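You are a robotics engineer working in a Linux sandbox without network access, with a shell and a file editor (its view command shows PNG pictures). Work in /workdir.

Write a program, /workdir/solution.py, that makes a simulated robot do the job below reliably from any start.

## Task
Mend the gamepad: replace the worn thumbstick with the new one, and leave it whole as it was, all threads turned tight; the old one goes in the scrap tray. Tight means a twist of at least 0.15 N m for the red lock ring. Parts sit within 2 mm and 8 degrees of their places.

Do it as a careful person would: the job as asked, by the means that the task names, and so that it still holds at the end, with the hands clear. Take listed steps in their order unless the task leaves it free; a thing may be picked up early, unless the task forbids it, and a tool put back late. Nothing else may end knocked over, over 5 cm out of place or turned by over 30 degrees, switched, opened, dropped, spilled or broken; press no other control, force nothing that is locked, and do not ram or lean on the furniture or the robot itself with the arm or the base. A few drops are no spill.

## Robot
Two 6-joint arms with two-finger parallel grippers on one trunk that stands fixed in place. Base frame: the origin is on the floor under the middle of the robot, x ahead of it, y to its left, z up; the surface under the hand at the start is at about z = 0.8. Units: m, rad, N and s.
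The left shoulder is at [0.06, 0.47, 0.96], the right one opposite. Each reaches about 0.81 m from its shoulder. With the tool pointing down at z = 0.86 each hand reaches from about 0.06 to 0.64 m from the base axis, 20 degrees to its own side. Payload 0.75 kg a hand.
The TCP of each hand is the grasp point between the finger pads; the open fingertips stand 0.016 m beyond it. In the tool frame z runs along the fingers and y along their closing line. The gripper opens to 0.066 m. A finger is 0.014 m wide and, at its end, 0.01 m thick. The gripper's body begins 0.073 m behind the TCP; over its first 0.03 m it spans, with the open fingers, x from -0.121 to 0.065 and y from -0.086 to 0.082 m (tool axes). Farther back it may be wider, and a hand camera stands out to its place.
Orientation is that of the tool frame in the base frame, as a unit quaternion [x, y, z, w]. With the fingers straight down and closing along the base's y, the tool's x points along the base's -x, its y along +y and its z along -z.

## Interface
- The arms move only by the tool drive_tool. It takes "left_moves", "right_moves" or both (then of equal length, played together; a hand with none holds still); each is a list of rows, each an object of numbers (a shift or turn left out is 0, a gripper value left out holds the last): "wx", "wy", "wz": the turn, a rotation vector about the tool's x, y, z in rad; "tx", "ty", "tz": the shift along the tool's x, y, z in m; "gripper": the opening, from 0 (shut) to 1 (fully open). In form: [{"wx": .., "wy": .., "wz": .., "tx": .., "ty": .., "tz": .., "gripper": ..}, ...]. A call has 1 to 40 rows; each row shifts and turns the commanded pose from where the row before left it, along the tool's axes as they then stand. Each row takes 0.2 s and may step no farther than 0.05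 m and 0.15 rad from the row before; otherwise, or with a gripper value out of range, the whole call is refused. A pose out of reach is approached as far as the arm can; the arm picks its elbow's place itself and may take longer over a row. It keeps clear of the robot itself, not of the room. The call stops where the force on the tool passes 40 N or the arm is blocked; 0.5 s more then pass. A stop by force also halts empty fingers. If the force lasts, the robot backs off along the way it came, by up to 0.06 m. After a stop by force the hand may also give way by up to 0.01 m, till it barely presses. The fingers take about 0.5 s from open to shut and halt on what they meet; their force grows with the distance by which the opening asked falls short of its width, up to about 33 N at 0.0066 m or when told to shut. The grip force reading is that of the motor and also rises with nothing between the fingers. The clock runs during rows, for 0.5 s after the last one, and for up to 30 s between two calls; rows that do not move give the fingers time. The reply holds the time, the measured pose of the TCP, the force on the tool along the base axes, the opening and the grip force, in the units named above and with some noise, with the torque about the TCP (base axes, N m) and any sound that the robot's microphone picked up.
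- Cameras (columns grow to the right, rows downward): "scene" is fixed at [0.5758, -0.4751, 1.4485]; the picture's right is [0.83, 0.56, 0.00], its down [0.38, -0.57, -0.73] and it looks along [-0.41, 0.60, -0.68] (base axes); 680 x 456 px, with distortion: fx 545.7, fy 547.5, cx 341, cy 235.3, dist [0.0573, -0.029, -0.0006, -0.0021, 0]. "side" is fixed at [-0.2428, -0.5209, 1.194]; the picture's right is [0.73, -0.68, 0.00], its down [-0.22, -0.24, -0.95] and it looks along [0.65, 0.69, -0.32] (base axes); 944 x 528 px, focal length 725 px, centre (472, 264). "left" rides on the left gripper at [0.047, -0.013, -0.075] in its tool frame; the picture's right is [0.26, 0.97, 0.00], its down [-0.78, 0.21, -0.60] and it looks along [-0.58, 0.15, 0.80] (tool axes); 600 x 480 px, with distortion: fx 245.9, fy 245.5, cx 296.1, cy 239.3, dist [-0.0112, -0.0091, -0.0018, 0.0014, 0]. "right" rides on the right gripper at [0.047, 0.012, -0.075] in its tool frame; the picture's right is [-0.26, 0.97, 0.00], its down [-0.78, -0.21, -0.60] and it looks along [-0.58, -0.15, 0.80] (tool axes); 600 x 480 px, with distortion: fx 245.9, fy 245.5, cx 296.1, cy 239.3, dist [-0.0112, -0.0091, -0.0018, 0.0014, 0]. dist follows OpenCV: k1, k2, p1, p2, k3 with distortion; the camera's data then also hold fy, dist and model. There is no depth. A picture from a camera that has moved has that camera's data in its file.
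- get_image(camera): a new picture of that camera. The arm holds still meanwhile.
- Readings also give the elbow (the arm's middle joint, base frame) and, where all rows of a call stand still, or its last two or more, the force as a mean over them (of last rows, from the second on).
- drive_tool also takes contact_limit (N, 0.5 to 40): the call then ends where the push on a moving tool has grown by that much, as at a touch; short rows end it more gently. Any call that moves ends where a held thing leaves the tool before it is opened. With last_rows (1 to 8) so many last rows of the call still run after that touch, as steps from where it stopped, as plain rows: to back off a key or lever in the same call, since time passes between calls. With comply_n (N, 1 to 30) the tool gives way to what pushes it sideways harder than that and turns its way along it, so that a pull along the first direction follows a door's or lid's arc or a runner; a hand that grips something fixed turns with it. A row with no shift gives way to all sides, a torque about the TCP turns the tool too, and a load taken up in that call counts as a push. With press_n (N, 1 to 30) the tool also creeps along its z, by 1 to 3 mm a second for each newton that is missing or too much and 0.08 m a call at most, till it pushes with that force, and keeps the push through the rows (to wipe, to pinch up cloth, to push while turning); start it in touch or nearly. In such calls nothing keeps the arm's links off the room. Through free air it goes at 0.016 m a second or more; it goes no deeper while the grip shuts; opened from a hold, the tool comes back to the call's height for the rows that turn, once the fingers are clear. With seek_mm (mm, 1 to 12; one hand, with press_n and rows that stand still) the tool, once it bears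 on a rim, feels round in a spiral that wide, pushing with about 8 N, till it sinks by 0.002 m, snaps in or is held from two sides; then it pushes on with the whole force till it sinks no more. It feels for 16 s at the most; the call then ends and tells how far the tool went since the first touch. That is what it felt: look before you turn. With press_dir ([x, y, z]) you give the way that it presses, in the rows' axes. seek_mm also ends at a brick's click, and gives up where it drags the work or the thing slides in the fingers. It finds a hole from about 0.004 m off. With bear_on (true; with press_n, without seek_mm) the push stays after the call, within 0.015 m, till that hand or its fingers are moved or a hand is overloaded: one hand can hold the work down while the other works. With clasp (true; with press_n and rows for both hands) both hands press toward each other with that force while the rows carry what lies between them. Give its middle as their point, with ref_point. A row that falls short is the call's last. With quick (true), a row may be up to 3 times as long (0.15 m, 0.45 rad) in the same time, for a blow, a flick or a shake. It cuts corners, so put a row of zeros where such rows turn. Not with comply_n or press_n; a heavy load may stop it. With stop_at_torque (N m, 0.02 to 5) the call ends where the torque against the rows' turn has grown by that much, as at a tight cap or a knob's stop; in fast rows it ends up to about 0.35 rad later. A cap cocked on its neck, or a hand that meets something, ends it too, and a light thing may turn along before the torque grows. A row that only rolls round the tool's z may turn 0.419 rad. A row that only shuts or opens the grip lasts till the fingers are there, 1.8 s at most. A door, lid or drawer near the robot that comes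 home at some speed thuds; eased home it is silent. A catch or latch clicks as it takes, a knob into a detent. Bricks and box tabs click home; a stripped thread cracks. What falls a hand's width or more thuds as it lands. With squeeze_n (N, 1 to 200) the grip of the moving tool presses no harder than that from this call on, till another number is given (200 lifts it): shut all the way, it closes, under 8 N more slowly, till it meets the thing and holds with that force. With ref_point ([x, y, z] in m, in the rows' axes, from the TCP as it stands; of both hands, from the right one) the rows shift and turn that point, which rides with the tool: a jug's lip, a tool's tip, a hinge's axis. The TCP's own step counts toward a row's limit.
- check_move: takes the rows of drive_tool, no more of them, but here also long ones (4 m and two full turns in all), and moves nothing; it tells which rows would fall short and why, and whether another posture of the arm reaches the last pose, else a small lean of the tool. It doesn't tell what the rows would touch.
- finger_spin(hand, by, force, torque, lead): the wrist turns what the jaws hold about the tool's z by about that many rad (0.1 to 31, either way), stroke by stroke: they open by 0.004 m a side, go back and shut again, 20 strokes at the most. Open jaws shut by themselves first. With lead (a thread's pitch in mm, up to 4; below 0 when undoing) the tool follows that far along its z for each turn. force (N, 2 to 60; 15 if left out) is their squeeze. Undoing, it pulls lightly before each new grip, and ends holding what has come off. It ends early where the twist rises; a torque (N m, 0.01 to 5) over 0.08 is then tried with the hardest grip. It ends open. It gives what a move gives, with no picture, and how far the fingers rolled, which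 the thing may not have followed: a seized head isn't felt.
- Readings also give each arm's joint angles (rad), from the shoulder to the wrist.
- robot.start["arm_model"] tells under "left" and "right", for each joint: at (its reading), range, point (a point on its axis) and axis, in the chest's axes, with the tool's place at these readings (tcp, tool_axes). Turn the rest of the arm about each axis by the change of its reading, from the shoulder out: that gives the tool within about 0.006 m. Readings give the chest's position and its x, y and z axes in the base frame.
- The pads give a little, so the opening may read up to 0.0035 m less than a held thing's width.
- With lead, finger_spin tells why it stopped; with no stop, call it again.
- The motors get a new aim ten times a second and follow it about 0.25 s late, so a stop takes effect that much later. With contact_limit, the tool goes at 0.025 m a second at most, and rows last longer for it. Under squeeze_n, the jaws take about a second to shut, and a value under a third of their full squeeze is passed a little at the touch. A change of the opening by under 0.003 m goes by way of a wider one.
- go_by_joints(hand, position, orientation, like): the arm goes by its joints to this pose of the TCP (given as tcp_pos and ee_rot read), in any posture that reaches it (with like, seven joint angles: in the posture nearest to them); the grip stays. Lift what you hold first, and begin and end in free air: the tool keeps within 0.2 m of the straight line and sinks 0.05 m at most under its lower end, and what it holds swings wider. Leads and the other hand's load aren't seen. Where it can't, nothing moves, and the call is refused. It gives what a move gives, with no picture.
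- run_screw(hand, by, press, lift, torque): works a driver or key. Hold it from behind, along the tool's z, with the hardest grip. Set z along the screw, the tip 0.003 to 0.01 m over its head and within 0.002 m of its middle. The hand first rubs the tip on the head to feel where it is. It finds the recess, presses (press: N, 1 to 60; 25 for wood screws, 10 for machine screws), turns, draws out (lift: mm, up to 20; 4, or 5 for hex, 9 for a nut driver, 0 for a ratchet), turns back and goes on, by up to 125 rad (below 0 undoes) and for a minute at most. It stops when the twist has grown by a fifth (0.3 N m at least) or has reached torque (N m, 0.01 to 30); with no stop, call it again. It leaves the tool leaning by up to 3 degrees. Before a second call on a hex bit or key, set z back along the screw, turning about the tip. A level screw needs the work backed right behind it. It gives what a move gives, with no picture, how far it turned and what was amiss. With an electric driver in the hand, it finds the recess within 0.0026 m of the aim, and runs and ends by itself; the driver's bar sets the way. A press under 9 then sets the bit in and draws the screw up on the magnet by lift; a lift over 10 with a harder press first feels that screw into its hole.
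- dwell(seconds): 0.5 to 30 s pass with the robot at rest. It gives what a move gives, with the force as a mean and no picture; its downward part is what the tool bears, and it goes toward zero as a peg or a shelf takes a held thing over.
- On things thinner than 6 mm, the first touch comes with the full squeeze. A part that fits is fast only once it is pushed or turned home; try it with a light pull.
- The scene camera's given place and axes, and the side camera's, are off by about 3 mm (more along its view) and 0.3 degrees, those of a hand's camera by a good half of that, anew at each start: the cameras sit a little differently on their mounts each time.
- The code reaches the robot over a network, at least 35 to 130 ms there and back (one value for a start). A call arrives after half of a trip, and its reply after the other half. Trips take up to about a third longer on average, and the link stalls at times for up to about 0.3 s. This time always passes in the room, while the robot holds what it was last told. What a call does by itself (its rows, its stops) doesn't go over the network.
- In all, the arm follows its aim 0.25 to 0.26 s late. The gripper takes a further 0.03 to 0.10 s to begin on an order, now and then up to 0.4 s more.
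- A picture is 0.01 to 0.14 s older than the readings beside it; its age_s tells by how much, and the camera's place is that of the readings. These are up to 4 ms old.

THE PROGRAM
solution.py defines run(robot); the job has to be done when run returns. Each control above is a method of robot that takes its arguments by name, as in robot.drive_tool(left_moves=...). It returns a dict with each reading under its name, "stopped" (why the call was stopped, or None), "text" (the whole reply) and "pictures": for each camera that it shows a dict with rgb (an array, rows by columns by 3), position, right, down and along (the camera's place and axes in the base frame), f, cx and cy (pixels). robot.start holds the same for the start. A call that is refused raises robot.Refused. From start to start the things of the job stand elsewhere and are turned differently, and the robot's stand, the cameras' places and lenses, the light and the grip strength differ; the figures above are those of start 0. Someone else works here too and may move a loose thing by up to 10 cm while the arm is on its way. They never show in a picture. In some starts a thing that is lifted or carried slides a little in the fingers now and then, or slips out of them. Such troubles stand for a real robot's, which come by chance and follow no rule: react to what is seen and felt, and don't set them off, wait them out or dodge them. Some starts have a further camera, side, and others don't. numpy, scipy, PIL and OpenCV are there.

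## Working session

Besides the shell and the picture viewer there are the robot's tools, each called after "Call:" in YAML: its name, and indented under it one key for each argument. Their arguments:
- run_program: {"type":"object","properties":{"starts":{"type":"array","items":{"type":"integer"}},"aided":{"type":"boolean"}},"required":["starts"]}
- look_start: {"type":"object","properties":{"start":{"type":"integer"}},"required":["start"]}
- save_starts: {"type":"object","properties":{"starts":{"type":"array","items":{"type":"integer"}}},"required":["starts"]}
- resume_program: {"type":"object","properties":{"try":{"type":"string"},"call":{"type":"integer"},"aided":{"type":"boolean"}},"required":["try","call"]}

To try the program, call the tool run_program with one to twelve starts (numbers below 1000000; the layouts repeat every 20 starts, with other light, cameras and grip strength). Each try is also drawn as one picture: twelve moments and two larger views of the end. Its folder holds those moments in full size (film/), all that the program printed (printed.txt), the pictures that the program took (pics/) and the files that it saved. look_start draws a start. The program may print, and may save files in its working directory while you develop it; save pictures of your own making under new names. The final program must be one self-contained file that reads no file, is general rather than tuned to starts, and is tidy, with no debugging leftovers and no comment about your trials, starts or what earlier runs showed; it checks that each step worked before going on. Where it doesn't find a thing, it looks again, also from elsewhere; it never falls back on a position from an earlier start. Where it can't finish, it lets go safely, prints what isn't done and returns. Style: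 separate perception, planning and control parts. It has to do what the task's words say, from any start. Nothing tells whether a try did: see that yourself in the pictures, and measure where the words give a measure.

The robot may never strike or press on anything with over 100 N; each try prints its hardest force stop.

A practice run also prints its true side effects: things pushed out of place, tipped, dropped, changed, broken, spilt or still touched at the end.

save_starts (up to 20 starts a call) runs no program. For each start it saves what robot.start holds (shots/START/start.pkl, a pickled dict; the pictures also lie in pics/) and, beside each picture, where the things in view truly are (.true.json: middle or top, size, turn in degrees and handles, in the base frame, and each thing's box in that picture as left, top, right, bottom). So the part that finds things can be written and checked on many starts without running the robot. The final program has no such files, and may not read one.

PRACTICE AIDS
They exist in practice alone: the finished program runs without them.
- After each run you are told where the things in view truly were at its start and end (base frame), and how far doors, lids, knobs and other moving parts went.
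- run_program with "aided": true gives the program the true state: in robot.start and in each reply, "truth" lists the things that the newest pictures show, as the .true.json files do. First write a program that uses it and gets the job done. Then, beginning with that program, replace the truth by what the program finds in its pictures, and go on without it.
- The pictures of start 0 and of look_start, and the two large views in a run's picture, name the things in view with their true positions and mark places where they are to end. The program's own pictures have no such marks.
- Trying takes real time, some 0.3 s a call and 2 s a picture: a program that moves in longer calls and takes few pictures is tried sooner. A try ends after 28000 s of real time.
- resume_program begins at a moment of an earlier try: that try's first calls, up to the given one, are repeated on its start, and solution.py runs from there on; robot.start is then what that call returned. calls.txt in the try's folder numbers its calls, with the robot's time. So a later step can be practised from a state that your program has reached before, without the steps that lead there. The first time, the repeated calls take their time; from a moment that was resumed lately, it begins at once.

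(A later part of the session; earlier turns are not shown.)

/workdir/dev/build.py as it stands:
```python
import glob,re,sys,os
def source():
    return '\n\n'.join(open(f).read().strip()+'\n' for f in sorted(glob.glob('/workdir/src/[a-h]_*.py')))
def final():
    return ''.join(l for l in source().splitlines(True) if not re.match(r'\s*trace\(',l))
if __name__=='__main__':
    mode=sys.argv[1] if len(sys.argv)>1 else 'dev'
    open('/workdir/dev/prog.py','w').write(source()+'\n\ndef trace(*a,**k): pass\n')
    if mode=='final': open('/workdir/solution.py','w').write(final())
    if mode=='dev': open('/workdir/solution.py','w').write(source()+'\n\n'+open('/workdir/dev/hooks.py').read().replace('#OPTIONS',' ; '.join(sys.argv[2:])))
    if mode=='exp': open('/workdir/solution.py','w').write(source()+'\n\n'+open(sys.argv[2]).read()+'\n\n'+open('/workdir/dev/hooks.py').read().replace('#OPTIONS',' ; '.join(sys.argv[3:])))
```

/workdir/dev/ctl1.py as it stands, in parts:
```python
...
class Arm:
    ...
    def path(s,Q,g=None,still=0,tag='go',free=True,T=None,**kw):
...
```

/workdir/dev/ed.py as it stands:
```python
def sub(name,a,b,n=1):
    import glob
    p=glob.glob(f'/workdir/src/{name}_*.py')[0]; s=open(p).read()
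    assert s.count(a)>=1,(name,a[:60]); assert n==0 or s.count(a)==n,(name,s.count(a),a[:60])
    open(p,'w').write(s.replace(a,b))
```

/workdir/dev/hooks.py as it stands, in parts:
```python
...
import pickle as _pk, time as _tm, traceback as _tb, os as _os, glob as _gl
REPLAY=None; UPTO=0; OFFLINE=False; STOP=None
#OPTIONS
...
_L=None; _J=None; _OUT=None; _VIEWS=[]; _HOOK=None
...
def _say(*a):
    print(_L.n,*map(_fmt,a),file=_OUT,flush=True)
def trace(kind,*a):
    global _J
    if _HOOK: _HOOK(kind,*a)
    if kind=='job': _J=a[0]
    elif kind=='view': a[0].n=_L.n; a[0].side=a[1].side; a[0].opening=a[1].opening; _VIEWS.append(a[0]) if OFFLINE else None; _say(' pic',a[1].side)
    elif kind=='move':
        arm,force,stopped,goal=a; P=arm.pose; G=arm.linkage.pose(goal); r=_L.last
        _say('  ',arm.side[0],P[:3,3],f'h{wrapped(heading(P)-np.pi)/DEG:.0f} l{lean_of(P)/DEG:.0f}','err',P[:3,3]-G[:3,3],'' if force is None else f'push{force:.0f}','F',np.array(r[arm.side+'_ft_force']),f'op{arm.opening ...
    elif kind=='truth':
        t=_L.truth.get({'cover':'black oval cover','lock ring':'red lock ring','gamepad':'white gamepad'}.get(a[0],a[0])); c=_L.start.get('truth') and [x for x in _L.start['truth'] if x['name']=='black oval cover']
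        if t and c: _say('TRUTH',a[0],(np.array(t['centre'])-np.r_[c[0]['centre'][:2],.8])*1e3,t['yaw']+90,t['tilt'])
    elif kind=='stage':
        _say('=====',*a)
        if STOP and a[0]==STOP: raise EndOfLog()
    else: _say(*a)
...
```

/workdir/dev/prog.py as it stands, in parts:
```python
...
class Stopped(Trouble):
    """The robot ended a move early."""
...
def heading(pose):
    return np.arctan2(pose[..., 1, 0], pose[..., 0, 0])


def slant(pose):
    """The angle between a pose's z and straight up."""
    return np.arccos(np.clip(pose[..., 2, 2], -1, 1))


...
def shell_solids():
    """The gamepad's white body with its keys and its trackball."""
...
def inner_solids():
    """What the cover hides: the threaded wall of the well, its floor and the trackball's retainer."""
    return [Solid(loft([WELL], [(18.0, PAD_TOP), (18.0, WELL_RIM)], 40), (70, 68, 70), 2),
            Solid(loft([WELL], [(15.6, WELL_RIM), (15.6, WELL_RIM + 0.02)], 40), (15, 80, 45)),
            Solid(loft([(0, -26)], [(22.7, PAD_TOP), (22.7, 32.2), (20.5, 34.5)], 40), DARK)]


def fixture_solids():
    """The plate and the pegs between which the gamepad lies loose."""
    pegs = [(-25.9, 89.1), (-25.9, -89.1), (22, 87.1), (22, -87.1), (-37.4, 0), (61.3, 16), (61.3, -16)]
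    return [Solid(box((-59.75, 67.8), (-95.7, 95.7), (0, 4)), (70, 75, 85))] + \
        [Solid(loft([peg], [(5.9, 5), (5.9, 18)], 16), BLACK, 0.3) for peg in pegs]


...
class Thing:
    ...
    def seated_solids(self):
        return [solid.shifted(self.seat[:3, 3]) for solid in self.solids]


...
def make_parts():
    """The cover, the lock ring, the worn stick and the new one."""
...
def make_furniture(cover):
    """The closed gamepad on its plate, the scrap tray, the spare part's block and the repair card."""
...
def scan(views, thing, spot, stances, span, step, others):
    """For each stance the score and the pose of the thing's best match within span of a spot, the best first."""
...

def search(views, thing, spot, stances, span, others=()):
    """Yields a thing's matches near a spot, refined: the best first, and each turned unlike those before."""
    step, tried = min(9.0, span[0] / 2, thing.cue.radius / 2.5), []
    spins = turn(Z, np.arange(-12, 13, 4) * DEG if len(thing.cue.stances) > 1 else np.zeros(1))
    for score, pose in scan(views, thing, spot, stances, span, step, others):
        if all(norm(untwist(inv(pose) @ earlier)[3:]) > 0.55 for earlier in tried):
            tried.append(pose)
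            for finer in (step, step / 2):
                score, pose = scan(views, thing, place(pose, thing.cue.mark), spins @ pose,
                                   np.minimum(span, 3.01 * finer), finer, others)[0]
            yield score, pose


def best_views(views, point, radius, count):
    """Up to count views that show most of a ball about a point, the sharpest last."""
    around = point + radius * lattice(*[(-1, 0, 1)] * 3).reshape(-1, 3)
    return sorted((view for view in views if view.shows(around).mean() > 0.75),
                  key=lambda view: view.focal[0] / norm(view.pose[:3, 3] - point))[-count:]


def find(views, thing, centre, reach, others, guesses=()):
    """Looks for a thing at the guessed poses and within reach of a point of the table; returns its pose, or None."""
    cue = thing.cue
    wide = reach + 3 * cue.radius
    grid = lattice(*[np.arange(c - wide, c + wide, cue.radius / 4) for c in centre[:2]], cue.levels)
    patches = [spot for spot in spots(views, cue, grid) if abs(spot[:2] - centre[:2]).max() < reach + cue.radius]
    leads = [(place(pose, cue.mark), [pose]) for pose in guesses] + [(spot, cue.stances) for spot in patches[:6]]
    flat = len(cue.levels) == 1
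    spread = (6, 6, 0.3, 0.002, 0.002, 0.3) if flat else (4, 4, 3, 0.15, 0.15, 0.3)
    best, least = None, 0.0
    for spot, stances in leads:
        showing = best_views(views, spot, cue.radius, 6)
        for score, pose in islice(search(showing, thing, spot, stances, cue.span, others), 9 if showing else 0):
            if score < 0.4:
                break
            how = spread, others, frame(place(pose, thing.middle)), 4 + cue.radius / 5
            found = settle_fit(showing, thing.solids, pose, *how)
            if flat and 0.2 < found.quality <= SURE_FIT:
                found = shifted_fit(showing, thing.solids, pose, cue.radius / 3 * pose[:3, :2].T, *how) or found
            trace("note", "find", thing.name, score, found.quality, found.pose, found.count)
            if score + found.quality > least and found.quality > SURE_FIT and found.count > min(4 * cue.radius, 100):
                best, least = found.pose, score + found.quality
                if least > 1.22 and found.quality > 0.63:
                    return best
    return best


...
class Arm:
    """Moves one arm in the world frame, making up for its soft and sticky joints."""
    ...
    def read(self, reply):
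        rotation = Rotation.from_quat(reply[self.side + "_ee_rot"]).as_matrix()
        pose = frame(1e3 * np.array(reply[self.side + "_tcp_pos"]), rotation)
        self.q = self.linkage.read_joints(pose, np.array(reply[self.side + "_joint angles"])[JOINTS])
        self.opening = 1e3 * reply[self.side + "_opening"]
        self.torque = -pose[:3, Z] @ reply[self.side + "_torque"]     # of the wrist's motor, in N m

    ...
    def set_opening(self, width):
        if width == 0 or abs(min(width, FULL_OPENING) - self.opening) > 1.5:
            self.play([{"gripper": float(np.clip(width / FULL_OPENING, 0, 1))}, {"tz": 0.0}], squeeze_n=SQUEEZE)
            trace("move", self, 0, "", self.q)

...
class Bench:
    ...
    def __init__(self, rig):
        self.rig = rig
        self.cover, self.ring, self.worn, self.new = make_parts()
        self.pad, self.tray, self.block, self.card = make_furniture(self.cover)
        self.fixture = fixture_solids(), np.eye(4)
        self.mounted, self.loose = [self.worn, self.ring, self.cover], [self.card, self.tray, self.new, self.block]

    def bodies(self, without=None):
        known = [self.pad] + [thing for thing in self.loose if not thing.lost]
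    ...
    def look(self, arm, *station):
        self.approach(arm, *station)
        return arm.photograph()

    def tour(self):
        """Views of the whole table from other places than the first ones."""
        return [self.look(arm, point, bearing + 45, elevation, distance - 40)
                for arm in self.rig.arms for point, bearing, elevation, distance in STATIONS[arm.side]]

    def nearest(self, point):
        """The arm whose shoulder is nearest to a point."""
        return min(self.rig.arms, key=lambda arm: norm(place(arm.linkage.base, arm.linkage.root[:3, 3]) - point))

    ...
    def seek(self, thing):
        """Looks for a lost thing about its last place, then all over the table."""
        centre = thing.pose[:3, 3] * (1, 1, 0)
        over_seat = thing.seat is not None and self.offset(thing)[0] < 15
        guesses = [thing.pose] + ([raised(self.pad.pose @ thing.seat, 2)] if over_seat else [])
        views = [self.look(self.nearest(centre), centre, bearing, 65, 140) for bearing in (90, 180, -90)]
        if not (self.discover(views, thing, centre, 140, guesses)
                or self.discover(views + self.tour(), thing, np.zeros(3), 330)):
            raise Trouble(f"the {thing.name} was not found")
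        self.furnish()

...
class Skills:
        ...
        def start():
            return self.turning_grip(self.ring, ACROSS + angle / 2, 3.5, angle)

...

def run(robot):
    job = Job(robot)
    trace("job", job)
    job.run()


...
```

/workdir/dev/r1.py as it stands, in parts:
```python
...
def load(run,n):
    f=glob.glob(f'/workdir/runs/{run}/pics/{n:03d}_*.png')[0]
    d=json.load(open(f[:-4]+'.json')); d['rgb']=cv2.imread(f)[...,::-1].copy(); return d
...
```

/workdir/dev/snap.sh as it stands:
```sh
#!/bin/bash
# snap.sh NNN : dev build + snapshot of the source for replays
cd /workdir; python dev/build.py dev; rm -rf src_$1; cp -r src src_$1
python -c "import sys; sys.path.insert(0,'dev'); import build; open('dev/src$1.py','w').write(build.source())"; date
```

```bash
cd /workdir/dev; python - <<'E'
from ed import sub
sub('c','''def search(views, thing, spot, stances, span, others=()):
    """Yields a thing's matches near a spot, refined: the best first, and each turned unlike those before."""
''','''def search(views, thing, spot, stances, span, others=(), alone=False):
    """Yields a thing's matches near a spot, refined: the best first, and each turned unlike those before.

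    The other bodies shift along with the thing in a scan, which favours the spot itself; alone leaves them
    out of the first and widest one.
    """
''')
sub('c','''    for score, pose in scan(views, thing, spot, stances, span, step, others):
        if all(''','''    for score, pose in scan(views, thing, spot, stances, span, step, () if alone else others):
        if all(''')
sub('c','''    for spot, stances in leads:
        showing = best_views(views, spot, cue.radius, 6)
        for score, pose in islice(search(showing, thing, spot, stances, cue.span, others), 9 if showing else 0):
''','''    for (spot, stances), alone in product(leads, (False, True)):
        showing = best_views(views, spot, cue.radius, 6)
        for score, pose in islice(search(showing, thing, spot, stances, cue.span, others, alone), 9 if showing else 0):
''')
sub('f','''        self.mounted, self.loose = [self.worn, self.ring, self.cover], [self.card, self.tray, self.new, self.block]
''','''        self.mounted, self.loose = [self.worn, self.ring, self.cover], [self.card, self.tray, self.new, self.block]
        self.veer = 0         # degrees added to the bearings, so that each search looks from other sides
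''')
sub('f','''        """Views of the whole table from other places than the first ones."""
        return [self.look(arm, point, bearing + 45, elevation, distance - 40)''','''        """Views of the whole table from other places than the last ones."""
        self.veer += 45
        return [self.look(arm, point, bearing + self.veer, elevation, distance - 40)''')
sub('f','''        views = [self.look(self.nearest(centre), centre, bearing, 65, 140) for bearing in (90, 180, -90)]''',
'''        views = [self.look(self.nearest(centre), centre, bearing + self.veer, 65, 140) for bearing in (90, 180, -90)]''')
s=open('hooks.py').read()
s=s.replace("REPLAY=None; UPTO=0;","DROPS=0; REPLAY=None; UPTO=0;")
s=s.replace("        _say('=====',*a)\n","        _say('=====',*a); _D['stage']=a[0]\n")
s=s.replace("def run(robot):\n    global _L,_OUT\n",'''_D={}
import sys as _sys
_follow=Arm.follow
def _dropping(self,path,force=None,**o):
    if DROPS and self.thing and _sys._getframe(1).f_code.co_name=='travel' and len(path)>2 and _D.get(_D['stage'],0)<DROPS:
        _D[_D['stage']]=_D.get(_D['stage'],0)+1
        rng=_D.setdefault('rng',np.random.default_rng(int(1e4*sum(_L.start['left_ft_force']))%9973+int(1e4*_L.start['pictures']['scene']['f'])))
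        _follow(self,path[:rng.integers(1,len(path)+1)])
        _say('DROP',self.thing.name,self.pose@self.held)
        self.set_opening(self.opening+7); self.set_opening(0)
        raise Stopped('injected: the held thing left the tool')
    return _follow(self,path,force,**o)
Arm.follow=_dropping
def run(robot):
    global _L,_OUT
''')
open('hooks.py','w').write(s)
E
python build.py lib; python lint.py 120; cat > r3.py <<'E'
import pickle,time,numpy as np
import prog as P
from prog import *
allv=pickle.load(open('v296.pkl','rb'))
cover,ring,worn,new=make_parts(); pad,tray,block,card=make_furniture(cover)
pad.solids=shell_solids()+inner_solids()+ring.seated_solids()+new.seated_solids()
others=[(fixture_solids(),np.eye(4)),(pad.solids,np.eye(4))]
d=lambda x:None if x is None else (x[:3,3].round(0).tolist(),round(np.degrees(heading(x))),round(np.degrees(slant(x))))
for views in (allv[:3],allv[3:],allv):
    t=time.time(); print(d(find(views,cover,np.array([-19,140,0.]),140,others)),time.time()-t)
E
OMP_NUM_THREADS=1 python r3.py; grep -n "left the tool" -B6 -A12 ../runs/049_start288/trace.txt | cut -c1-170 | head -50
```

```text
2110 lines; over 120: 0 over 130: 0
([-18.0, 122.0, -2.0], 90, 1) 23.46764349937439
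([-19.0, 122.0, -2.0], 89, 2) 56.442469358444214
([-19.0, 122.0, -2.0], 90, 1) 70.32119727134705
97-68    r [-23.4 -84.3  60. ] h133 l52 err [-0.8 -0.1  1. ]  F [ 1.4  0.8 -1.4] op0.1 
98-69    r [ -13.  -122.9  101. ] h133 l53 err [ 0.4 -0.2  0.5]  F [ 0.6  0.2 -0.8] op0.1 
99-70    r [ -71.5 -441.1  251.4] h1 l1 err [-1.9 -0.2  2.3]  F [-2.5 -0.1 -3.4] op0.1 
100-71    l [-0.8 -0.6 84.6] h90 l1 err [ 0.2 -0.6 -2.8]  F [ 3.6 -6.2 -1.2] op51.1 
101-72  pic left
102-72   fit cover 0.76 359 [-1.  -0.4 63.3] h-0.0 s1.0 [-0.  -0.  -2.3 -0.3  0.5 -0.1]
103:73    l [135.6  44.9  71.8] h90 l1 err [0. 0. 0.] push0 F [ 6.2 -5.7  1.1] op0.0 stopped in row 11 (left hand): the held thing left the tool; the commanded pose is no
104:73 TROUBLE stopped in row 11 (left hand): the held thing left the tool; the commanded pose is now the measured one
105-74    l [135.6  44.9  71.7] h90 l1 err [-0.   0.  -0.1] push0 F [ 5.7 -5.3  0.6] op0.0 
106-75    l [135.5  45.   71.7] h90 l1 err [-0.1  0.1  0. ] push0 F [ 5.1 -4.8  1.4] op0.0 
107-76    l [135.7  44.8  71.3] h90 l1 err [0. 0. 0.] push0 F [ 3.8 -4.6 -0.1] op8.3 
108-77    l [136.4  44.8  70.8] h90 l1 err [0. 0. 0.] push0 F [ 7.4 -7.1  2.6] op65.9 
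109-78 in step left [-0.8 -0.5  4.1 -0.2 -8.3 -0.4] [ -1.1 -16.8  -9.7   0.1   1.6   1.1]
110-79    l [164.4  95.9 124. ] h-30 l24 err [ 0.3  1.3 -3.9]  F [ 4.3 -1.2 -0.9] op65.9 
111-80  pic left
112-81    l [106.   44.9 136. ] h-31 l12 err [-0.5 -0.4 -0.9]  F [ 1.8 -1.8 -0.9] op65.9 
113-82  pic left
114-83    l [107.1  45.1 135. ] h90 l12 err [ 0.6 -0.1 -1.9]  F [ 3.2 -4.9  0.7] op65.9 
115-84  pic left
116-84 find cover 0.73 0.68 [136.   45.6  -0.6] h0.3 s0.1 758
```

```bash
cd /workdir; sed -i "s/    if DROPS and self.thing and/    if DROPS and not any(abs(t['centre'][0]-0.424)+abs(t['centre'][1]-0.042)<0.002 for t in _L.start.get('truth') or []) and self.thing and/" dev/hooks.py; dev/snap.sh 051; python dev/build.py dev DROPS=1; python -c "import solution; print(solution.DROPS)"
```

```text
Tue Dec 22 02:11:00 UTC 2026
1
```

Call:
run_program:
  starts: [295,301,302,303,304,305,306,307,308,309,310,311]
  aided: true

```text
start 295: the program ran to its end; ended at 808 s after 587 calls; force stops 0; side effects: none; picture: runs/051_start295/film.png
truly, at the start (base frame, m): new thumbstick middle [0.424, 0.042, 0.82], turned 56.0 degrees; red lock ring middle [0.313, 0.121, 0.835], turned -90.0 degrees; black oval cover middle [0.313, 0.095, 0.837], turned -90.0 degrees; worn thumbstick middle [0.313, 0.121, 0.836], turned -90.0 degrees; pad scrap top [0.282, -0.153, 0.804], turned -90.0 degrees; repair card middle [0.402, -0.125, 0.85], turned -91.0 degrees; scrap tray middle [0.282, -0.153, 0.811], turned -90.0 degrees; spare part block middle [0.275, -0.057, 0.806], turned -90.0 degrees; white trackball middle [0.39, 0.24, 0.818], turned -108.0 degrees; blue parts tray middle [0.39, 0.24, 0.808], turned -108.0 degrees; white gamepad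 middle [0.317, 0.095, 0.826], turned -90.0 degrees; steel parts dish middle [0.55, -0.13, 0.821], turned -90.0 degrees; kitchen scale tare button middle [0.514, 0.335, 0.819], slid to -0.0 (shut 0.0, open 0.002); grey resin ball cup middle [0.62, 0.22, 0.806], turned -90.0 degrees; white battery cell middle [0.629, 0.0, 0.807], turned -90.0 degrees; kitchen scale middle [0.6, 0.39, 0.809], turned -90.0 degrees
truly, at the end (base frame, m): new thumbstick middle [0.313, 0.121, 0.836], turned 90.0 degrees; red lock ring middle [0.313, 0.122, 0.835], turned -170.0 degrees; black oval cover middle [0.312, 0.096, 0.837], turned -91.0 degrees; worn thumbstick middle [0.271, -0.143, 0.814], turned 115.0 degrees; pad scrap top [0.282, -0.152, 0.804], turned -90.0 degrees; white trackball middle [0.39, 0.24, 0.818], turned -108.0 degrees; blue parts tray middle [0.39, 0.24, 0.808], turned -108.0 degrees; scrap tray middle [0.282, -0.152, 0.811], turned -90.0 degrees; kitchen scale tare button middle [0.514, 0.335, 0.819], slid to -0.0 (shut 0.0, open 0.002); repair card middle [0.402, -0.125, 0.85], turned -91.0 degrees; white gamepad middle [0.316, 0.095, 0.826], turned -91.0 degrees; spare part block middle [0.275, -0.057, 0.806], turned -90.0 degrees; kitchen scale middle [0.6, 0.39, 0.809], turned -90.0 degrees; gamepad back shell middle [0.525, 0.637, 0.821], turned -90.0 degrees
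truly, parts that move: kitchen scale tare button slides from 0 (shut) to 2 (open) mm: -0 at the start, -0 to -0 on the way, -0 at the end; cell tester key slides from 0 (shut) to 2 (open) mm: -0 at the start, -0 to -0 on the way, -0 at the end; sprung contact slides from 0 (shut) to 5 (open) mm: -0 at the start, -0 to -0 on the way, -0 at the end
The gamepad is mended.
calls 587 pics 87 real 1206 cpu 66 sim 807.9

start 301: the program ran to its end; ended at 3 s after 1 calls; force stops 0; side effects: none; picture: runs/051_start301/film.png
truly, at the start (base frame, m): new thumbstick middle [0.22, -0.003, 0.82], turned -125.0 degrees; red lock ring middle [0.313, 0.121, 0.835], turned -90.0 degrees; black oval cover middle [0.313, 0.095, 0.837], turned -90.0 degrees; worn thumbstick middle [0.313, 0.121, 0.836], turned -90.0 degrees; pad scrap top [0.282, -0.153, 0.804], turned -90.0 degrees; spare part block middle [0.275, -0.057, 0.806], turned -90.0 degrees; repair card middle [0.404, -0.109, 0.85], turned -84.0 degrees; scrap tray middle [0.282, -0.153, 0.811], turned -90.0 degrees; white gamepad middle [0.317, 0.095, 0.826], turned -90.0 degrees; white trackball middle [0.333, 0.306, 0.818], turned -95.0 degrees; blue parts tray middle [0.333, 0.306, 0.808], turned -95.0 degrees; kitchen scale tare button middle [0.514, 0.335, 0.819], slid to -0.0 (shut 0.0, open 0.002); steel parts dish middle [0.55, -0.13, 0.821], turned -90.0 degrees; grey resin ball cup middle [0.62, 0.22, 0.806], turned -90.0 degrees; cell tester key middle [0.638, 0.092, 0.818], slid to -0.0 (shut 0.0, open 0.002); sprung contact middle [0.669, 0.145, 0.824], slid to -0.0 (shut 0.0, open 0.005)
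truly, at the end (base frame, m): new thumbstick middle [0.22, -0.003, 0.82], turned -125.0 degrees; red lock ring middle [0.313, 0.121, 0.835], turned -90.0 degrees; black oval cover middle [0.313, 0.095, 0.837], turned -90.0 degrees; worn thumbstick middle [0.313, 0.121, 0.836], turned -90.0 degrees; pad scrap top [0.282, -0.153, 0.804], turned -90.0 degrees; spare part block middle [0.275, -0.057, 0.806], turned -90.0 degrees; repair card middle [0.404, -0.109, 0.85], turned -84.0 degrees; scrap tray middle [0.282, -0.153, 0.811], turned -90.0 degrees; white gamepad middle [0.317, 0.095, 0.826], turned -90.0 degrees; white trackball middle [0.333, 0.306, 0.818], turned -95.0 degrees; blue parts tray middle [0.333, 0.306, 0.808], turned -95.0 degrees; kitchen scale tare button middle [0.514, 0.335, 0.819], slid to -0.0 (shut 0.0, open 0.002); steel parts dish middle [0.55, -0.13, 0.821], turned -90.0 degrees; grey resin ball cup middle [0.62, 0.22, 0.806], turned -90.0 degrees; cell tester key middle [0.638, 0.092, 0.818], slid to -0.0 (shut 0.0, open 0.002); sprung contact middle [0.669, 0.145, 0.824], slid to -0.0 (shut 0.0, open 0.005)
truly, parts that move: kitchen scale tare button slides from 0 (shut) to 2 (open) mm: -0 at the start, -0 to -0 on the way, -0 at the end; cell tester key slides from 0 (shut) to 2 (open) mm: -0 at the start, -0 to -0 on the way, -0 at the end; sprung contact slides from 0 (shut) to 5 (open) mm: -0 at the start, -0 to -0 on the way, -0 at the end
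Traceback (most recent call last):
  File "solution.py", line 2225, in run
    try: _run(_L)
         ~~~~^^^^
  File "solution.py", line 2139, in run
    job.run()
    ~~~~~~~^^
  File "solution.py", line 2122, in run
    if not self.attempt(steps[0]):
           ~~~~~~~~~~~~^^^^^^^^^^
  File "solution.py", line 2097, in attempt
    step()
    ~~~~^^
  File "solution.py", line 1482, in look_round
    views = [first] + self.calibrate(self.rig.right) + self.calibrate(self.rig.left)
                      ~~~~~~~~~~~~~~^^^^^^^^^^^^^^^^
  File "solution.py", line 1452, in calibrate
    view, pose = self.look(arm, *station), np.eye(4)
                 ~~~~~~~~~^^^^^^^^^^^^^^^
  File "solution.py", line 1509, in look
    self.approach(arm, *station)
    ~~~~~~~~~~~~~^^^^^^^^^^^^^^^
  File "solution.py", line 1498, in approach
    self.rig.other(arm).park()
    ~~~~~~~~~~~~~~~~~~~~~~~~^^
  File "solution.py", line 1331, in park
    self.travel(self.resting)
    ~~~~~~~~~~~^^^^^^^^^^^^^^
  File "solution.py", line 1319, in travel
    self.follow(max(routes, key=lambda route: route[0])[1])
    ~~~~~~~~~~~^^^^^^^^^^^^^^^^^^^^^^^^^^^^^^^^^^^^^^^^^^^^
  File "solution.py", line 2212, in _dropping
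    if DROPS and not any(abs(t['centre'][0]-0.424)+abs(t['centre'][1]-0.042)<0.002 for t in _L.start.get('truth') or []) and self.thing and _sys._getframe(1).f_code.co_name=='travel' and len(path)>2 and _D.get(_D['stage'],0)<DROPS:
                     ~~~^^^^^^^^^^^^^^^^^^^^^^^^^^^^^^^^^^^^^^^^^^^^^^^^^^^^^^^^^^^^^^^^^^^^^^^^^^^^^^^^^^^^^^^^^^^^^^^^
  File "solution.py", line 2212, in <genexpr>
    if DROPS and not any(abs(t['centre'][0]-0.424)+abs(t['centre'][1]-0.042)<0.002 for t in _L.start.get('truth') or []) and self.thing and _sys._getframe(1).f_code.co_name=='travel' and len(path)>2 and _D.get(_D['stage'],0)<DROPS:
                             ~^^^^^^^^^^
KeyError: 'centre'
calls 1 pics 0 real 7 cpu 2 sim 3.0

start 302: the program ran to its end; ended at 3 s after 1 calls; force stops 0; side effects: none; picture: runs/051_start302/film.png
truly, at the start (base frame, m): new thumbstick middle [0.326, -0.065, 0.81], turned 124.0 degrees; red lock ring middle [0.313, 0.121, 0.835], turned -90.0 degrees; black oval cover middle [0.313, 0.095, 0.837], turned -90.0 degrees; worn thumbstick middle [0.313, 0.121, 0.836], turned -90.0 degrees; pad scrap top [0.282, -0.153, 0.804], turned -90.0 degrees; spare part block middle [0.275, -0.057, 0.806], turned -90.0 degrees; repair card middle [0.396, -0.115, 0.85], turned -92.0 degrees; scrap tray middle [0.282, -0.153, 0.811], turned -90.0 degrees; white gamepad middle [0.317, 0.095, 0.826], turned -90.0 degrees; white trackball middle [0.346, 0.311, 0.818], turned -64.0 degrees; blue parts tray middle [0.346, 0.311, 0.808], turned -64.0 degrees; steel parts dish middle [0.55, -0.13, 0.821], turned -90.0 degrees; kitchen scale tare button middle [0.514, 0.335, 0.819], slid to -0.0 (shut 0.0, open 0.002); white battery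 cell middle [0.629, 0.0, 0.807], turned -90.0 degrees; grey resin ball cup middle [0.62, 0.22, 0.806], turned -90.0 degrees; purple battery cell middle [0.659, 0.0, 0.807], turned -90.0 degrees
truly, at the end (base frame, m): new thumbstick middle [0.326, -0.065, 0.81], turned 124.0 degrees; red lock ring middle [0.313, 0.121, 0.835], turned -90.0 degrees; black oval cover middle [0.313, 0.095, 0.837], turned -90.0 degrees; worn thumbstick middle [0.313, 0.121, 0.836], turned -90.0 degrees; pad scrap top [0.282, -0.153, 0.804], turned -90.0 degrees; spare part block middle [0.275, -0.057, 0.806], turned -90.0 degrees; repair card middle [0.396, -0.115, 0.85], turned -92.0 degrees; scrap tray middle [0.282, -0.153, 0.811], turned -90.0 degrees; white gamepad middle [0.317, 0.095, 0.826], turned -90.0 degrees; white trackball middle [0.346, 0.311, 0.818], turned -64.0 degrees; blue parts tray middle [0.346, 0.311, 0.808], turned -64.0 degrees; steel parts dish middle [0.55, -0.13, 0.821], turned -90.0 degrees; kitchen scale tare button middle [0.514, 0.335, 0.819], slid to -0.0 (shut 0.0, open 0.002); white battery cell middle [0.629, 0.0, 0.807], turned -90.0 degrees; grey resin ball cup middle [0.62, 0.22, 0.806], turned -90.0 degrees; purple battery cell middle [0.659, 0.0, 0.807], turned -90.0 degrees
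truly, parts that move: kitchen scale tare button slides from 0 (shut) to 2 (open) mm: -0 at the start, -0 to -0 on the way, -0 at the end
Traceback (most recent call last):
  File "solution.py", line 2225, in run
    try: _run(_L)
         ~~~~^^^^
  File "solution.py", line 2139, in run
    job.run()
    ~~~~~~~^^
  File "solution.py", line 2122, in run
    if not self.attempt(steps[0]):
           ~~~~~~~~~~~~^^^^^^^^^^
  File "solution.py", line 2097, in attempt
    step()
    ~~~~^^
  File "solution.py", line 1482, in look_round
    views = [first] + self.calibrate(self.rig.right) + self.calibrate(self.rig.left)
                      ~~~~~~~~~~~~~~^^^^^^^^^^^^^^^^
  File "solution.py", line 1452, in calibrate
    view, pose = self.look(arm, *station), np.eye(4)
                 ~~~~~~~~~^^^^^^^^^^^^^^^
  File "solution.py", line 1509, in look
    self.approach(arm, *station)
    ~~~~~~~~~~~~~^^^^^^^^^^^^^^^
  File "solution.py", line 1498, in approach
    self.rig.other(arm).park()
    ~~~~~~~~~~~~~~~~~~~~~~~~^^
  File "solution.py", line 1331, in park
    self.travel(self.resting)
    ~~~~~~~~~~~^^^^^^^^^^^^^^
  File "solution.py", line 1319, in travel
    self.follow(max(routes, key=lambda route: route[0])[1])
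    ~~~~~~~~~~~^^^^^^^^^^^^^^^^^^^^^^^^^^^^^^^^^^^^^^^^^^^^
  File "solution.py", line 2212, in _dropping
    if DROPS and not any(abs(t['centre'][0]-0.424)+abs(t['centre'][1]-0.042)<0.002 for t in _L.start.get('truth') or []) and self.thing and _sys._getframe(1).f_code.co_name=='travel' and len(path)>2 and _D.get(_D['stage'],0)<DROPS:
                     ~~~^^^^^^^^^^^^^^^^^^^^^^^^^^^^^^^^^^^^^^^^^^^^^^^^^^^^^^^^^^^^^^^^^^^^^^^^^^^^^^^^^^^^^^^^^^^^^^^^
  File "solution.py", line 2212, in <genexpr>
    if DROPS and not any(abs(t['centre'][0]-0.424)+abs(t['centre'][1]-0.042)<0.002 for t in _L.start.get('truth') or []) and self.thing and _sys._getframe(1).f_code.co_name=='travel' and len(path)>2 and _D.get(_D['stage'],0)<DROPS:
                             ~^^^^^^^^^^
KeyError: 'centre'
calls 1 pics 0 real 5 cpu 2 sim 3.0

start 303: the program ran to its end; ended at 3 s after 1 calls; force stops 0; side effects: none; picture: runs/051_start303/film.png
truly, at the start (base frame, m): new thumbstick middle [0.387, 0.081, 0.82], turned 93.0 degrees; red lock ring middle [0.413, 0.221, 0.835], turned -90.0 degrees; black oval cover middle [0.413, 0.195, 0.837], turned -90.0 degrees; worn thumbstick middle [0.413, 0.221, 0.836], turned -90.0 degrees; pad scrap top [0.382, -0.053, 0.804], turned -90.0 degrees; scrap tray middle [0.382, -0.053, 0.811], turned -90.0 degrees; spare part block middle [0.375, 0.043, 0.806], turned -90.0 degrees; repair card middle [0.499, -0.013, 0.85], turned -92.0 degrees; white gamepad middle [0.417, 0.195, 0.826], turned -90.0 degrees; steel parts dish middle [0.65, -0.03, 0.821], turned -90.0 degrees; white trackball middle [0.52, 0.374, 0.818], turned -118.0 degrees; blue parts tray middle [0.52, 0.374, 0.808], turned -118.0 degrees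; kitchen scale tare button middle [0.614, 0.435, 0.819], slid to -0.0 (shut 0.0, open 0.002)
truly, at the end (base frame, m): new thumbstick middle [0.387, 0.081, 0.82], turned 93.0 degrees; red lock ring middle [0.413, 0.221, 0.835], turned -90.0 degrees; black oval cover middle [0.413, 0.195, 0.837], turned -90.0 degrees; worn thumbstick middle [0.413, 0.221, 0.836], turned -90.0 degrees; pad scrap top [0.382, -0.053, 0.804], turned -90.0 degrees; scrap tray middle [0.382, -0.053, 0.811], turned -90.0 degrees; spare part block middle [0.375, 0.043, 0.806], turned -90.0 degrees; repair card middle [0.499, -0.013, 0.85], turned -92.0 degrees; white gamepad middle [0.417, 0.195, 0.826], turned -90.0 degrees; steel parts dish middle [0.65, -0.03, 0.821], turned -90.0 degrees; white trackball middle [0.52, 0.374, 0.818], turned -118.0 degrees; blue parts tray middle [0.52, 0.374, 0.808], turned -118.0 degrees; kitchen scale tare button middle [0.614, 0.435, 0.819], slid to -0.0 (shut 0.0, open 0.002)
truly, parts that move: kitchen scale tare button slides from 0 (shut) to 2 (open) mm: -0 at the start, -0 to -0 on the way, -0 at the end
Traceback (most recent call last):
  File "solution.py", line 2225, in run
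    try: _run(_L)
         ~~~~^^^^
  File "solution.py", line 2139, in run
    job.run()
    ~~~~~~~^^
  File "solution.py", line 2122, in run
    if not self.attempt(steps[0]):
           ~~~~~~~~~~~~^^^^^^^^^^
  File "solution.py", line 2097, in attempt
    step()
    ~~~~^^
  File "solution.py", line 1482, in look_round
    views = [first] + self.calibrate(self.rig.right) + self.calibrate(self.rig.left)
                      ~~~~~~~~~~~~~~^^^^^^^^^^^^^^^^
  File "solution.py", line 1452, in calibrate
    view, pose = self.look(arm, *station), np.eye(4)
                 ~~~~~~~~~^^^^^^^^^^^^^^^
  File "solution.py", line 1509, in look
    self.approach(arm, *station)
    ~~~~~~~~~~~~~^^^^^^^^^^^^^^^
  File "solution.py", line 1498, in approach
    self.rig.other(arm).park()
    ~~~~~~~~~~~~~~~~~~~~~~~~^^
  File "solution.py", line 1331, in park
    self.travel(self.resting)
    ~~~~~~~~~~~^^^^^^^^^^^^^^
  File "solution.py", line 1319, in travel
    self.follow(max(routes, key=lambda route: route[0])[1])
    ~~~~~~~~~~~^^^^^^^^^^^^^^^^^^^^^^^^^^^^^^^^^^^^^^^^^^^^
  File "solution.py", line 2212, in _dropping
    if DROPS and not any(abs(t['centre'][0]-0.424)+abs(t['centre'][1]-0.042)<0.002 for t in _L.start.get('truth') or []) and self.thing and _sys._getframe(1).f_code.co_name=='travel' and len(path)>2 and _D.get(_D['stage'],0)<DROPS:
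                     ~~~^^^^^^^^^^^^^^^^^^^^^^^^^^^^^^^^^^^^^^^^^^^^^^^^^^^^^^^^^^^^^^^^^^^^^^^^^^^^^^^^^^^^^^^^^^^^^^^^
  File "solution.py", line 2212, in <genexpr>
    if DROPS and not any(abs(t['centre'][0]-0.424)+abs(t['centre'][1]-0.042)<0.002 for t in _L.start.get('truth') or []) and self.thing and _sys._getframe(1).f_code.co_name=='travel' and len(path)>2 and _D.get(_D['stage'],0)<DROPS:
                             ~^^^^^^^^^^
KeyError: 'centre'
calls 1 pics 0 real 6 cpu 2 sim 2.9

start 304: the program ran to its end; ended at 3 s after 1 calls; force stops 0; side effects: none; picture: runs/051_start304/film.png
truly, at the start (base frame, m): new thumbstick middle [0.342, -0.071, 0.82], turned -45.0 degrees; red lock ring middle [0.413, 0.071, 0.835], turned -90.0 degrees; black oval cover middle [0.413, 0.045, 0.837], turned -90.0 degrees; worn thumbstick middle [0.413, 0.071, 0.836], turned -90.0 degrees; pad scrap top [0.382, -0.203, 0.804], turned -90.0 degrees; spare part block middle [0.375, -0.107, 0.806], turned -90.0 degrees; scrap tray middle [0.382, -0.203, 0.811], turned -90.0 degrees; white gamepad middle [0.417, 0.045, 0.826], turned -90.0 degrees; repair card middle [0.504, -0.16, 0.85], turned -90.0 degrees; white trackball middle [0.497, 0.199, 0.818], turned -89.0 degrees; blue parts tray middle [0.497, 0.199, 0.808], turned -89.0 degrees; steel parts dish middle [0.65, -0.18, 0.821], turned -90.0 degrees; kitchen scale tare button middle [0.614, 0.285, 0.819], slid to -0.0 (shut 0.0, open 0.002)
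truly, at the end (base frame, m): new thumbstick middle [0.342, -0.071, 0.82], turned -45.0 degrees; red lock ring middle [0.413, 0.071, 0.835], turned -90.0 degrees; black oval cover middle [0.413, 0.045, 0.837], turned -90.0 degrees; worn thumbstick middle [0.413, 0.071, 0.836], turned -90.0 degrees; pad scrap top [0.382, -0.203, 0.804], turned -90.0 degrees; spare part block middle [0.375, -0.107, 0.806], turned -90.0 degrees; scrap tray middle [0.382, -0.203, 0.811], turned -90.0 degrees; white gamepad middle [0.417, 0.045, 0.826], turned -90.0 degrees; repair card middle [0.504, -0.16, 0.85], turned -90.0 degrees; white trackball middle [0.497, 0.199, 0.818], turned -89.0 degrees; blue parts tray middle [0.497, 0.199, 0.808], turned -89.0 degrees; steel parts dish middle [0.65, -0.18, 0.821], turned -90.0 degrees; kitchen scale tare button middle [0.614, 0.285, 0.819], slid to -0.0 (shut 0.0, open 0.002)
truly, parts that move: kitchen scale tare button slides from 0 (shut) to 2 (open) mm: -0 at the start, -0 to -0 on the way, -0 at the end
Traceback (most recent call last):
  File "solution.py", line 2225, in run
    try: _run(_L)
         ~~~~^^^^
  File "solution.py", line 2139, in run
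    job.run()
    ~~~~~~~^^
  File "solution.py", line 2122, in run
    if not self.attempt(steps[0]):
           ~~~~~~~~~~~~^^^^^^^^^^
  File "solution.py", line 2097, in attempt
    step()
    ~~~~^^
  File "solution.py", line 1482, in look_round
    views = [first] + self.calibrate(self.rig.right) + self.calibrate(self.rig.left)
                      ~~~~~~~~~~~~~~^^^^^^^^^^^^^^^^
  File "solution.py", line 1452, in calibrate
    view, pose = self.look(arm, *station), np.eye(4)
                 ~~~~~~~~~^^^^^^^^^^^^^^^
  File "solution.py", line 1509, in look
    self.approach(arm, *station)
    ~~~~~~~~~~~~~^^^^^^^^^^^^^^^
  File "solution.py", line 1498, in approach
    self.rig.other(arm).park()
    ~~~~~~~~~~~~~~~~~~~~~~~~^^
  File "solution.py", line 1331, in park
    self.travel(self.resting)
    ~~~~~~~~~~~^^^^^^^^^^^^^^
  File "solution.py", line 1319, in travel
    self.follow(max(routes, key=lambda route: route[0])[1])
    ~~~~~~~~~~~^^^^^^^^^^^^^^^^^^^^^^^^^^^^^^^^^^^^^^^^^^^^
  File "solution.py", line 2212, in _dropping
    if DROPS and not any(abs(t['centre'][0]-0.424)+abs(t['centre'][1]-0.042)<0.002 for t in _L.start.get('truth') or []) and self.thing and _sys._getframe(1).f_code.co_name=='travel' and len(path)>2 and _D.get(_D['stage'],0)<DROPS:
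                     ~~~^^^^^^^^^^^^^^^^^^^^^^^^^^^^^^^^^^^^^^^^^^^^^^^^^^^^^^^^^^^^^^^^^^^^^^^^^^^^^^^^^^^^^^^^^^^^^^^^
  File "solution.py", line 2212, in <genexpr>
    if DROPS and not any(abs(t['centre'][0]-0.424)+abs(t['centre'][1]-0.042)<0.002 for t in _L.start.get('truth') or []) and self.thing and _sys._getframe(1).f_code.co_name=='travel' and len(path)>2 and _D.get(_D['stage'],0)<DROPS:
                             ~^^^^^^^^^^
KeyError: 'centre'
calls 1 pics 0 real 5 cpu 2 sim 2.8

start 305: the program ran to its end; ended at 3 s after 1 calls; force stops 0; side effects: none; picture: runs/051_start305/film.png
truly, at the start (base frame, m): new thumbstick middle [0.237, 0.001, 0.82], turned -165.0 degrees; red lock ring middle [0.313, 0.071, 0.835], turned -90.0 degrees; black oval cover middle [0.313, 0.045, 0.837], turned -90.0 degrees; worn thumbstick middle [0.313, 0.071, 0.836], turned -90.0 degrees; pad scrap top [0.282, -0.203, 0.804], turned -90.0 degrees; repair card middle [0.402, -0.165, 0.85], turned -83.0 degrees; spare part block middle [0.275, -0.107, 0.806], turned -90.0 degrees; scrap tray middle [0.282, -0.203, 0.811], turned -90.0 degrees; white gamepad middle [0.317, 0.045, 0.826], turned -90.0 degrees; steel parts dish middle [0.55, -0.18, 0.821], turned -90.0 degrees; white trackball middle [0.437, 0.144, 0.818], turned -102.0 degrees; blue parts tray middle [0.437, 0.144, 0.808], turned -102.0 degrees; kitchen scale tare button middle [0.514, 0.285, 0.819], slid to -0.0 (shut 0.0, open 0.002); white battery cell middle [0.629, -0.05, 0.807], turned -90.0 degrees; purple battery cell middle [0.659, -0.05, 0.807], turned -90.0 degrees; cell tester key middle [0.638, 0.042, 0.818], slid to -0.0 (shut 0.0, open 0.002)
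truly, at the end (base frame, m): new thumbstick middle [0.237, 0.001, 0.82], turned -165.0 degrees; red lock ring middle [0.313, 0.071, 0.835], turned -90.0 degrees; black oval cover middle [0.313, 0.045, 0.837], turned -90.0 degrees; worn thumbstick middle [0.313, 0.071, 0.836], turned -90.0 degrees; pad scrap top [0.282, -0.203, 0.804], turned -90.0 degrees; repair card middle [0.402, -0.165, 0.85], turned -83.0 degrees; spare part block middle [0.275, -0.107, 0.806], turned -90.0 degrees; scrap tray middle [0.282, -0.203, 0.811], turned -90.0 degrees; white gamepad middle [0.317, 0.045, 0.826], turned -90.0 degrees; steel parts dish middle [0.55, -0.18, 0.821], turned -90.0 degrees; white trackball middle [0.437, 0.144, 0.818], turned -102.0 degrees; blue parts tray middle [0.437, 0.144, 0.808], turned -102.0 degrees; kitchen scale tare button middle [0.514, 0.285, 0.819], slid to -0.0 (shut 0.0, open 0.002); white battery cell middle [0.629, -0.05, 0.807], turned -90.0 degrees; purple battery cell middle [0.659, -0.05, 0.807], turned -90.0 degrees; cell tester key middle [0.638, 0.042, 0.818], slid to -0.0 (shut 0.0, open 0.002)
truly, parts that move: kitchen scale tare button slides from 0 (shut) to 2 (open) mm: -0 at the start, -0 to -0 on the way, -0 at the end; cell tester key slides from 0 (shut) to 2 (open) mm: -0 at the start, -0 to -0 on the way, -0 at the end
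Traceback (most recent call last):
  File "solution.py", line 2225, in run
    try: _run(_L)
         ~~~~^^^^
  File "solution.py", line 2139, in run
    job.run()
    ~~~~~~~^^
  File "solution.py", line 2122, in run
    if not self.attempt(steps[0]):
           ~~~~~~~~~~~~^^^^^^^^^^
  File "solution.py", line 2097, in attempt
    step()
    ~~~~^^
  File "solution.py", line 1482, in look_round
    views = [first] + self.calibrate(self.rig.right) + self.calibrate(self.rig.left)
                      ~~~~~~~~~~~~~~^^^^^^^^^^^^^^^^
  File "solution.py", line 1452, in calibrate
    view, pose = self.look(arm, *station), np.eye(4)
                 ~~~~~~~~~^^^^^^^^^^^^^^^
  File "solution.py", line 1509, in look
    self.approach(arm, *station)
    ~~~~~~~~~~~~~^^^^^^^^^^^^^^^
  File "solution.py", line 1498, in approach
    self.rig.other(arm).park()
    ~~~~~~~~~~~~~~~~~~~~~~~~^^
  File "solution.py", line 1331, in park
    self.travel(self.resting)
    ~~~~~~~~~~~^^^^^^^^^^^^^^
  File "solution.py", line 1319, in travel
    self.follow(max(routes, key=lambda route: route[0])[1])
    ~~~~~~~~~~~^^^^^^^^^^^^^^^^^^^^^^^^^^^^^^^^^^^^^^^^^^^^
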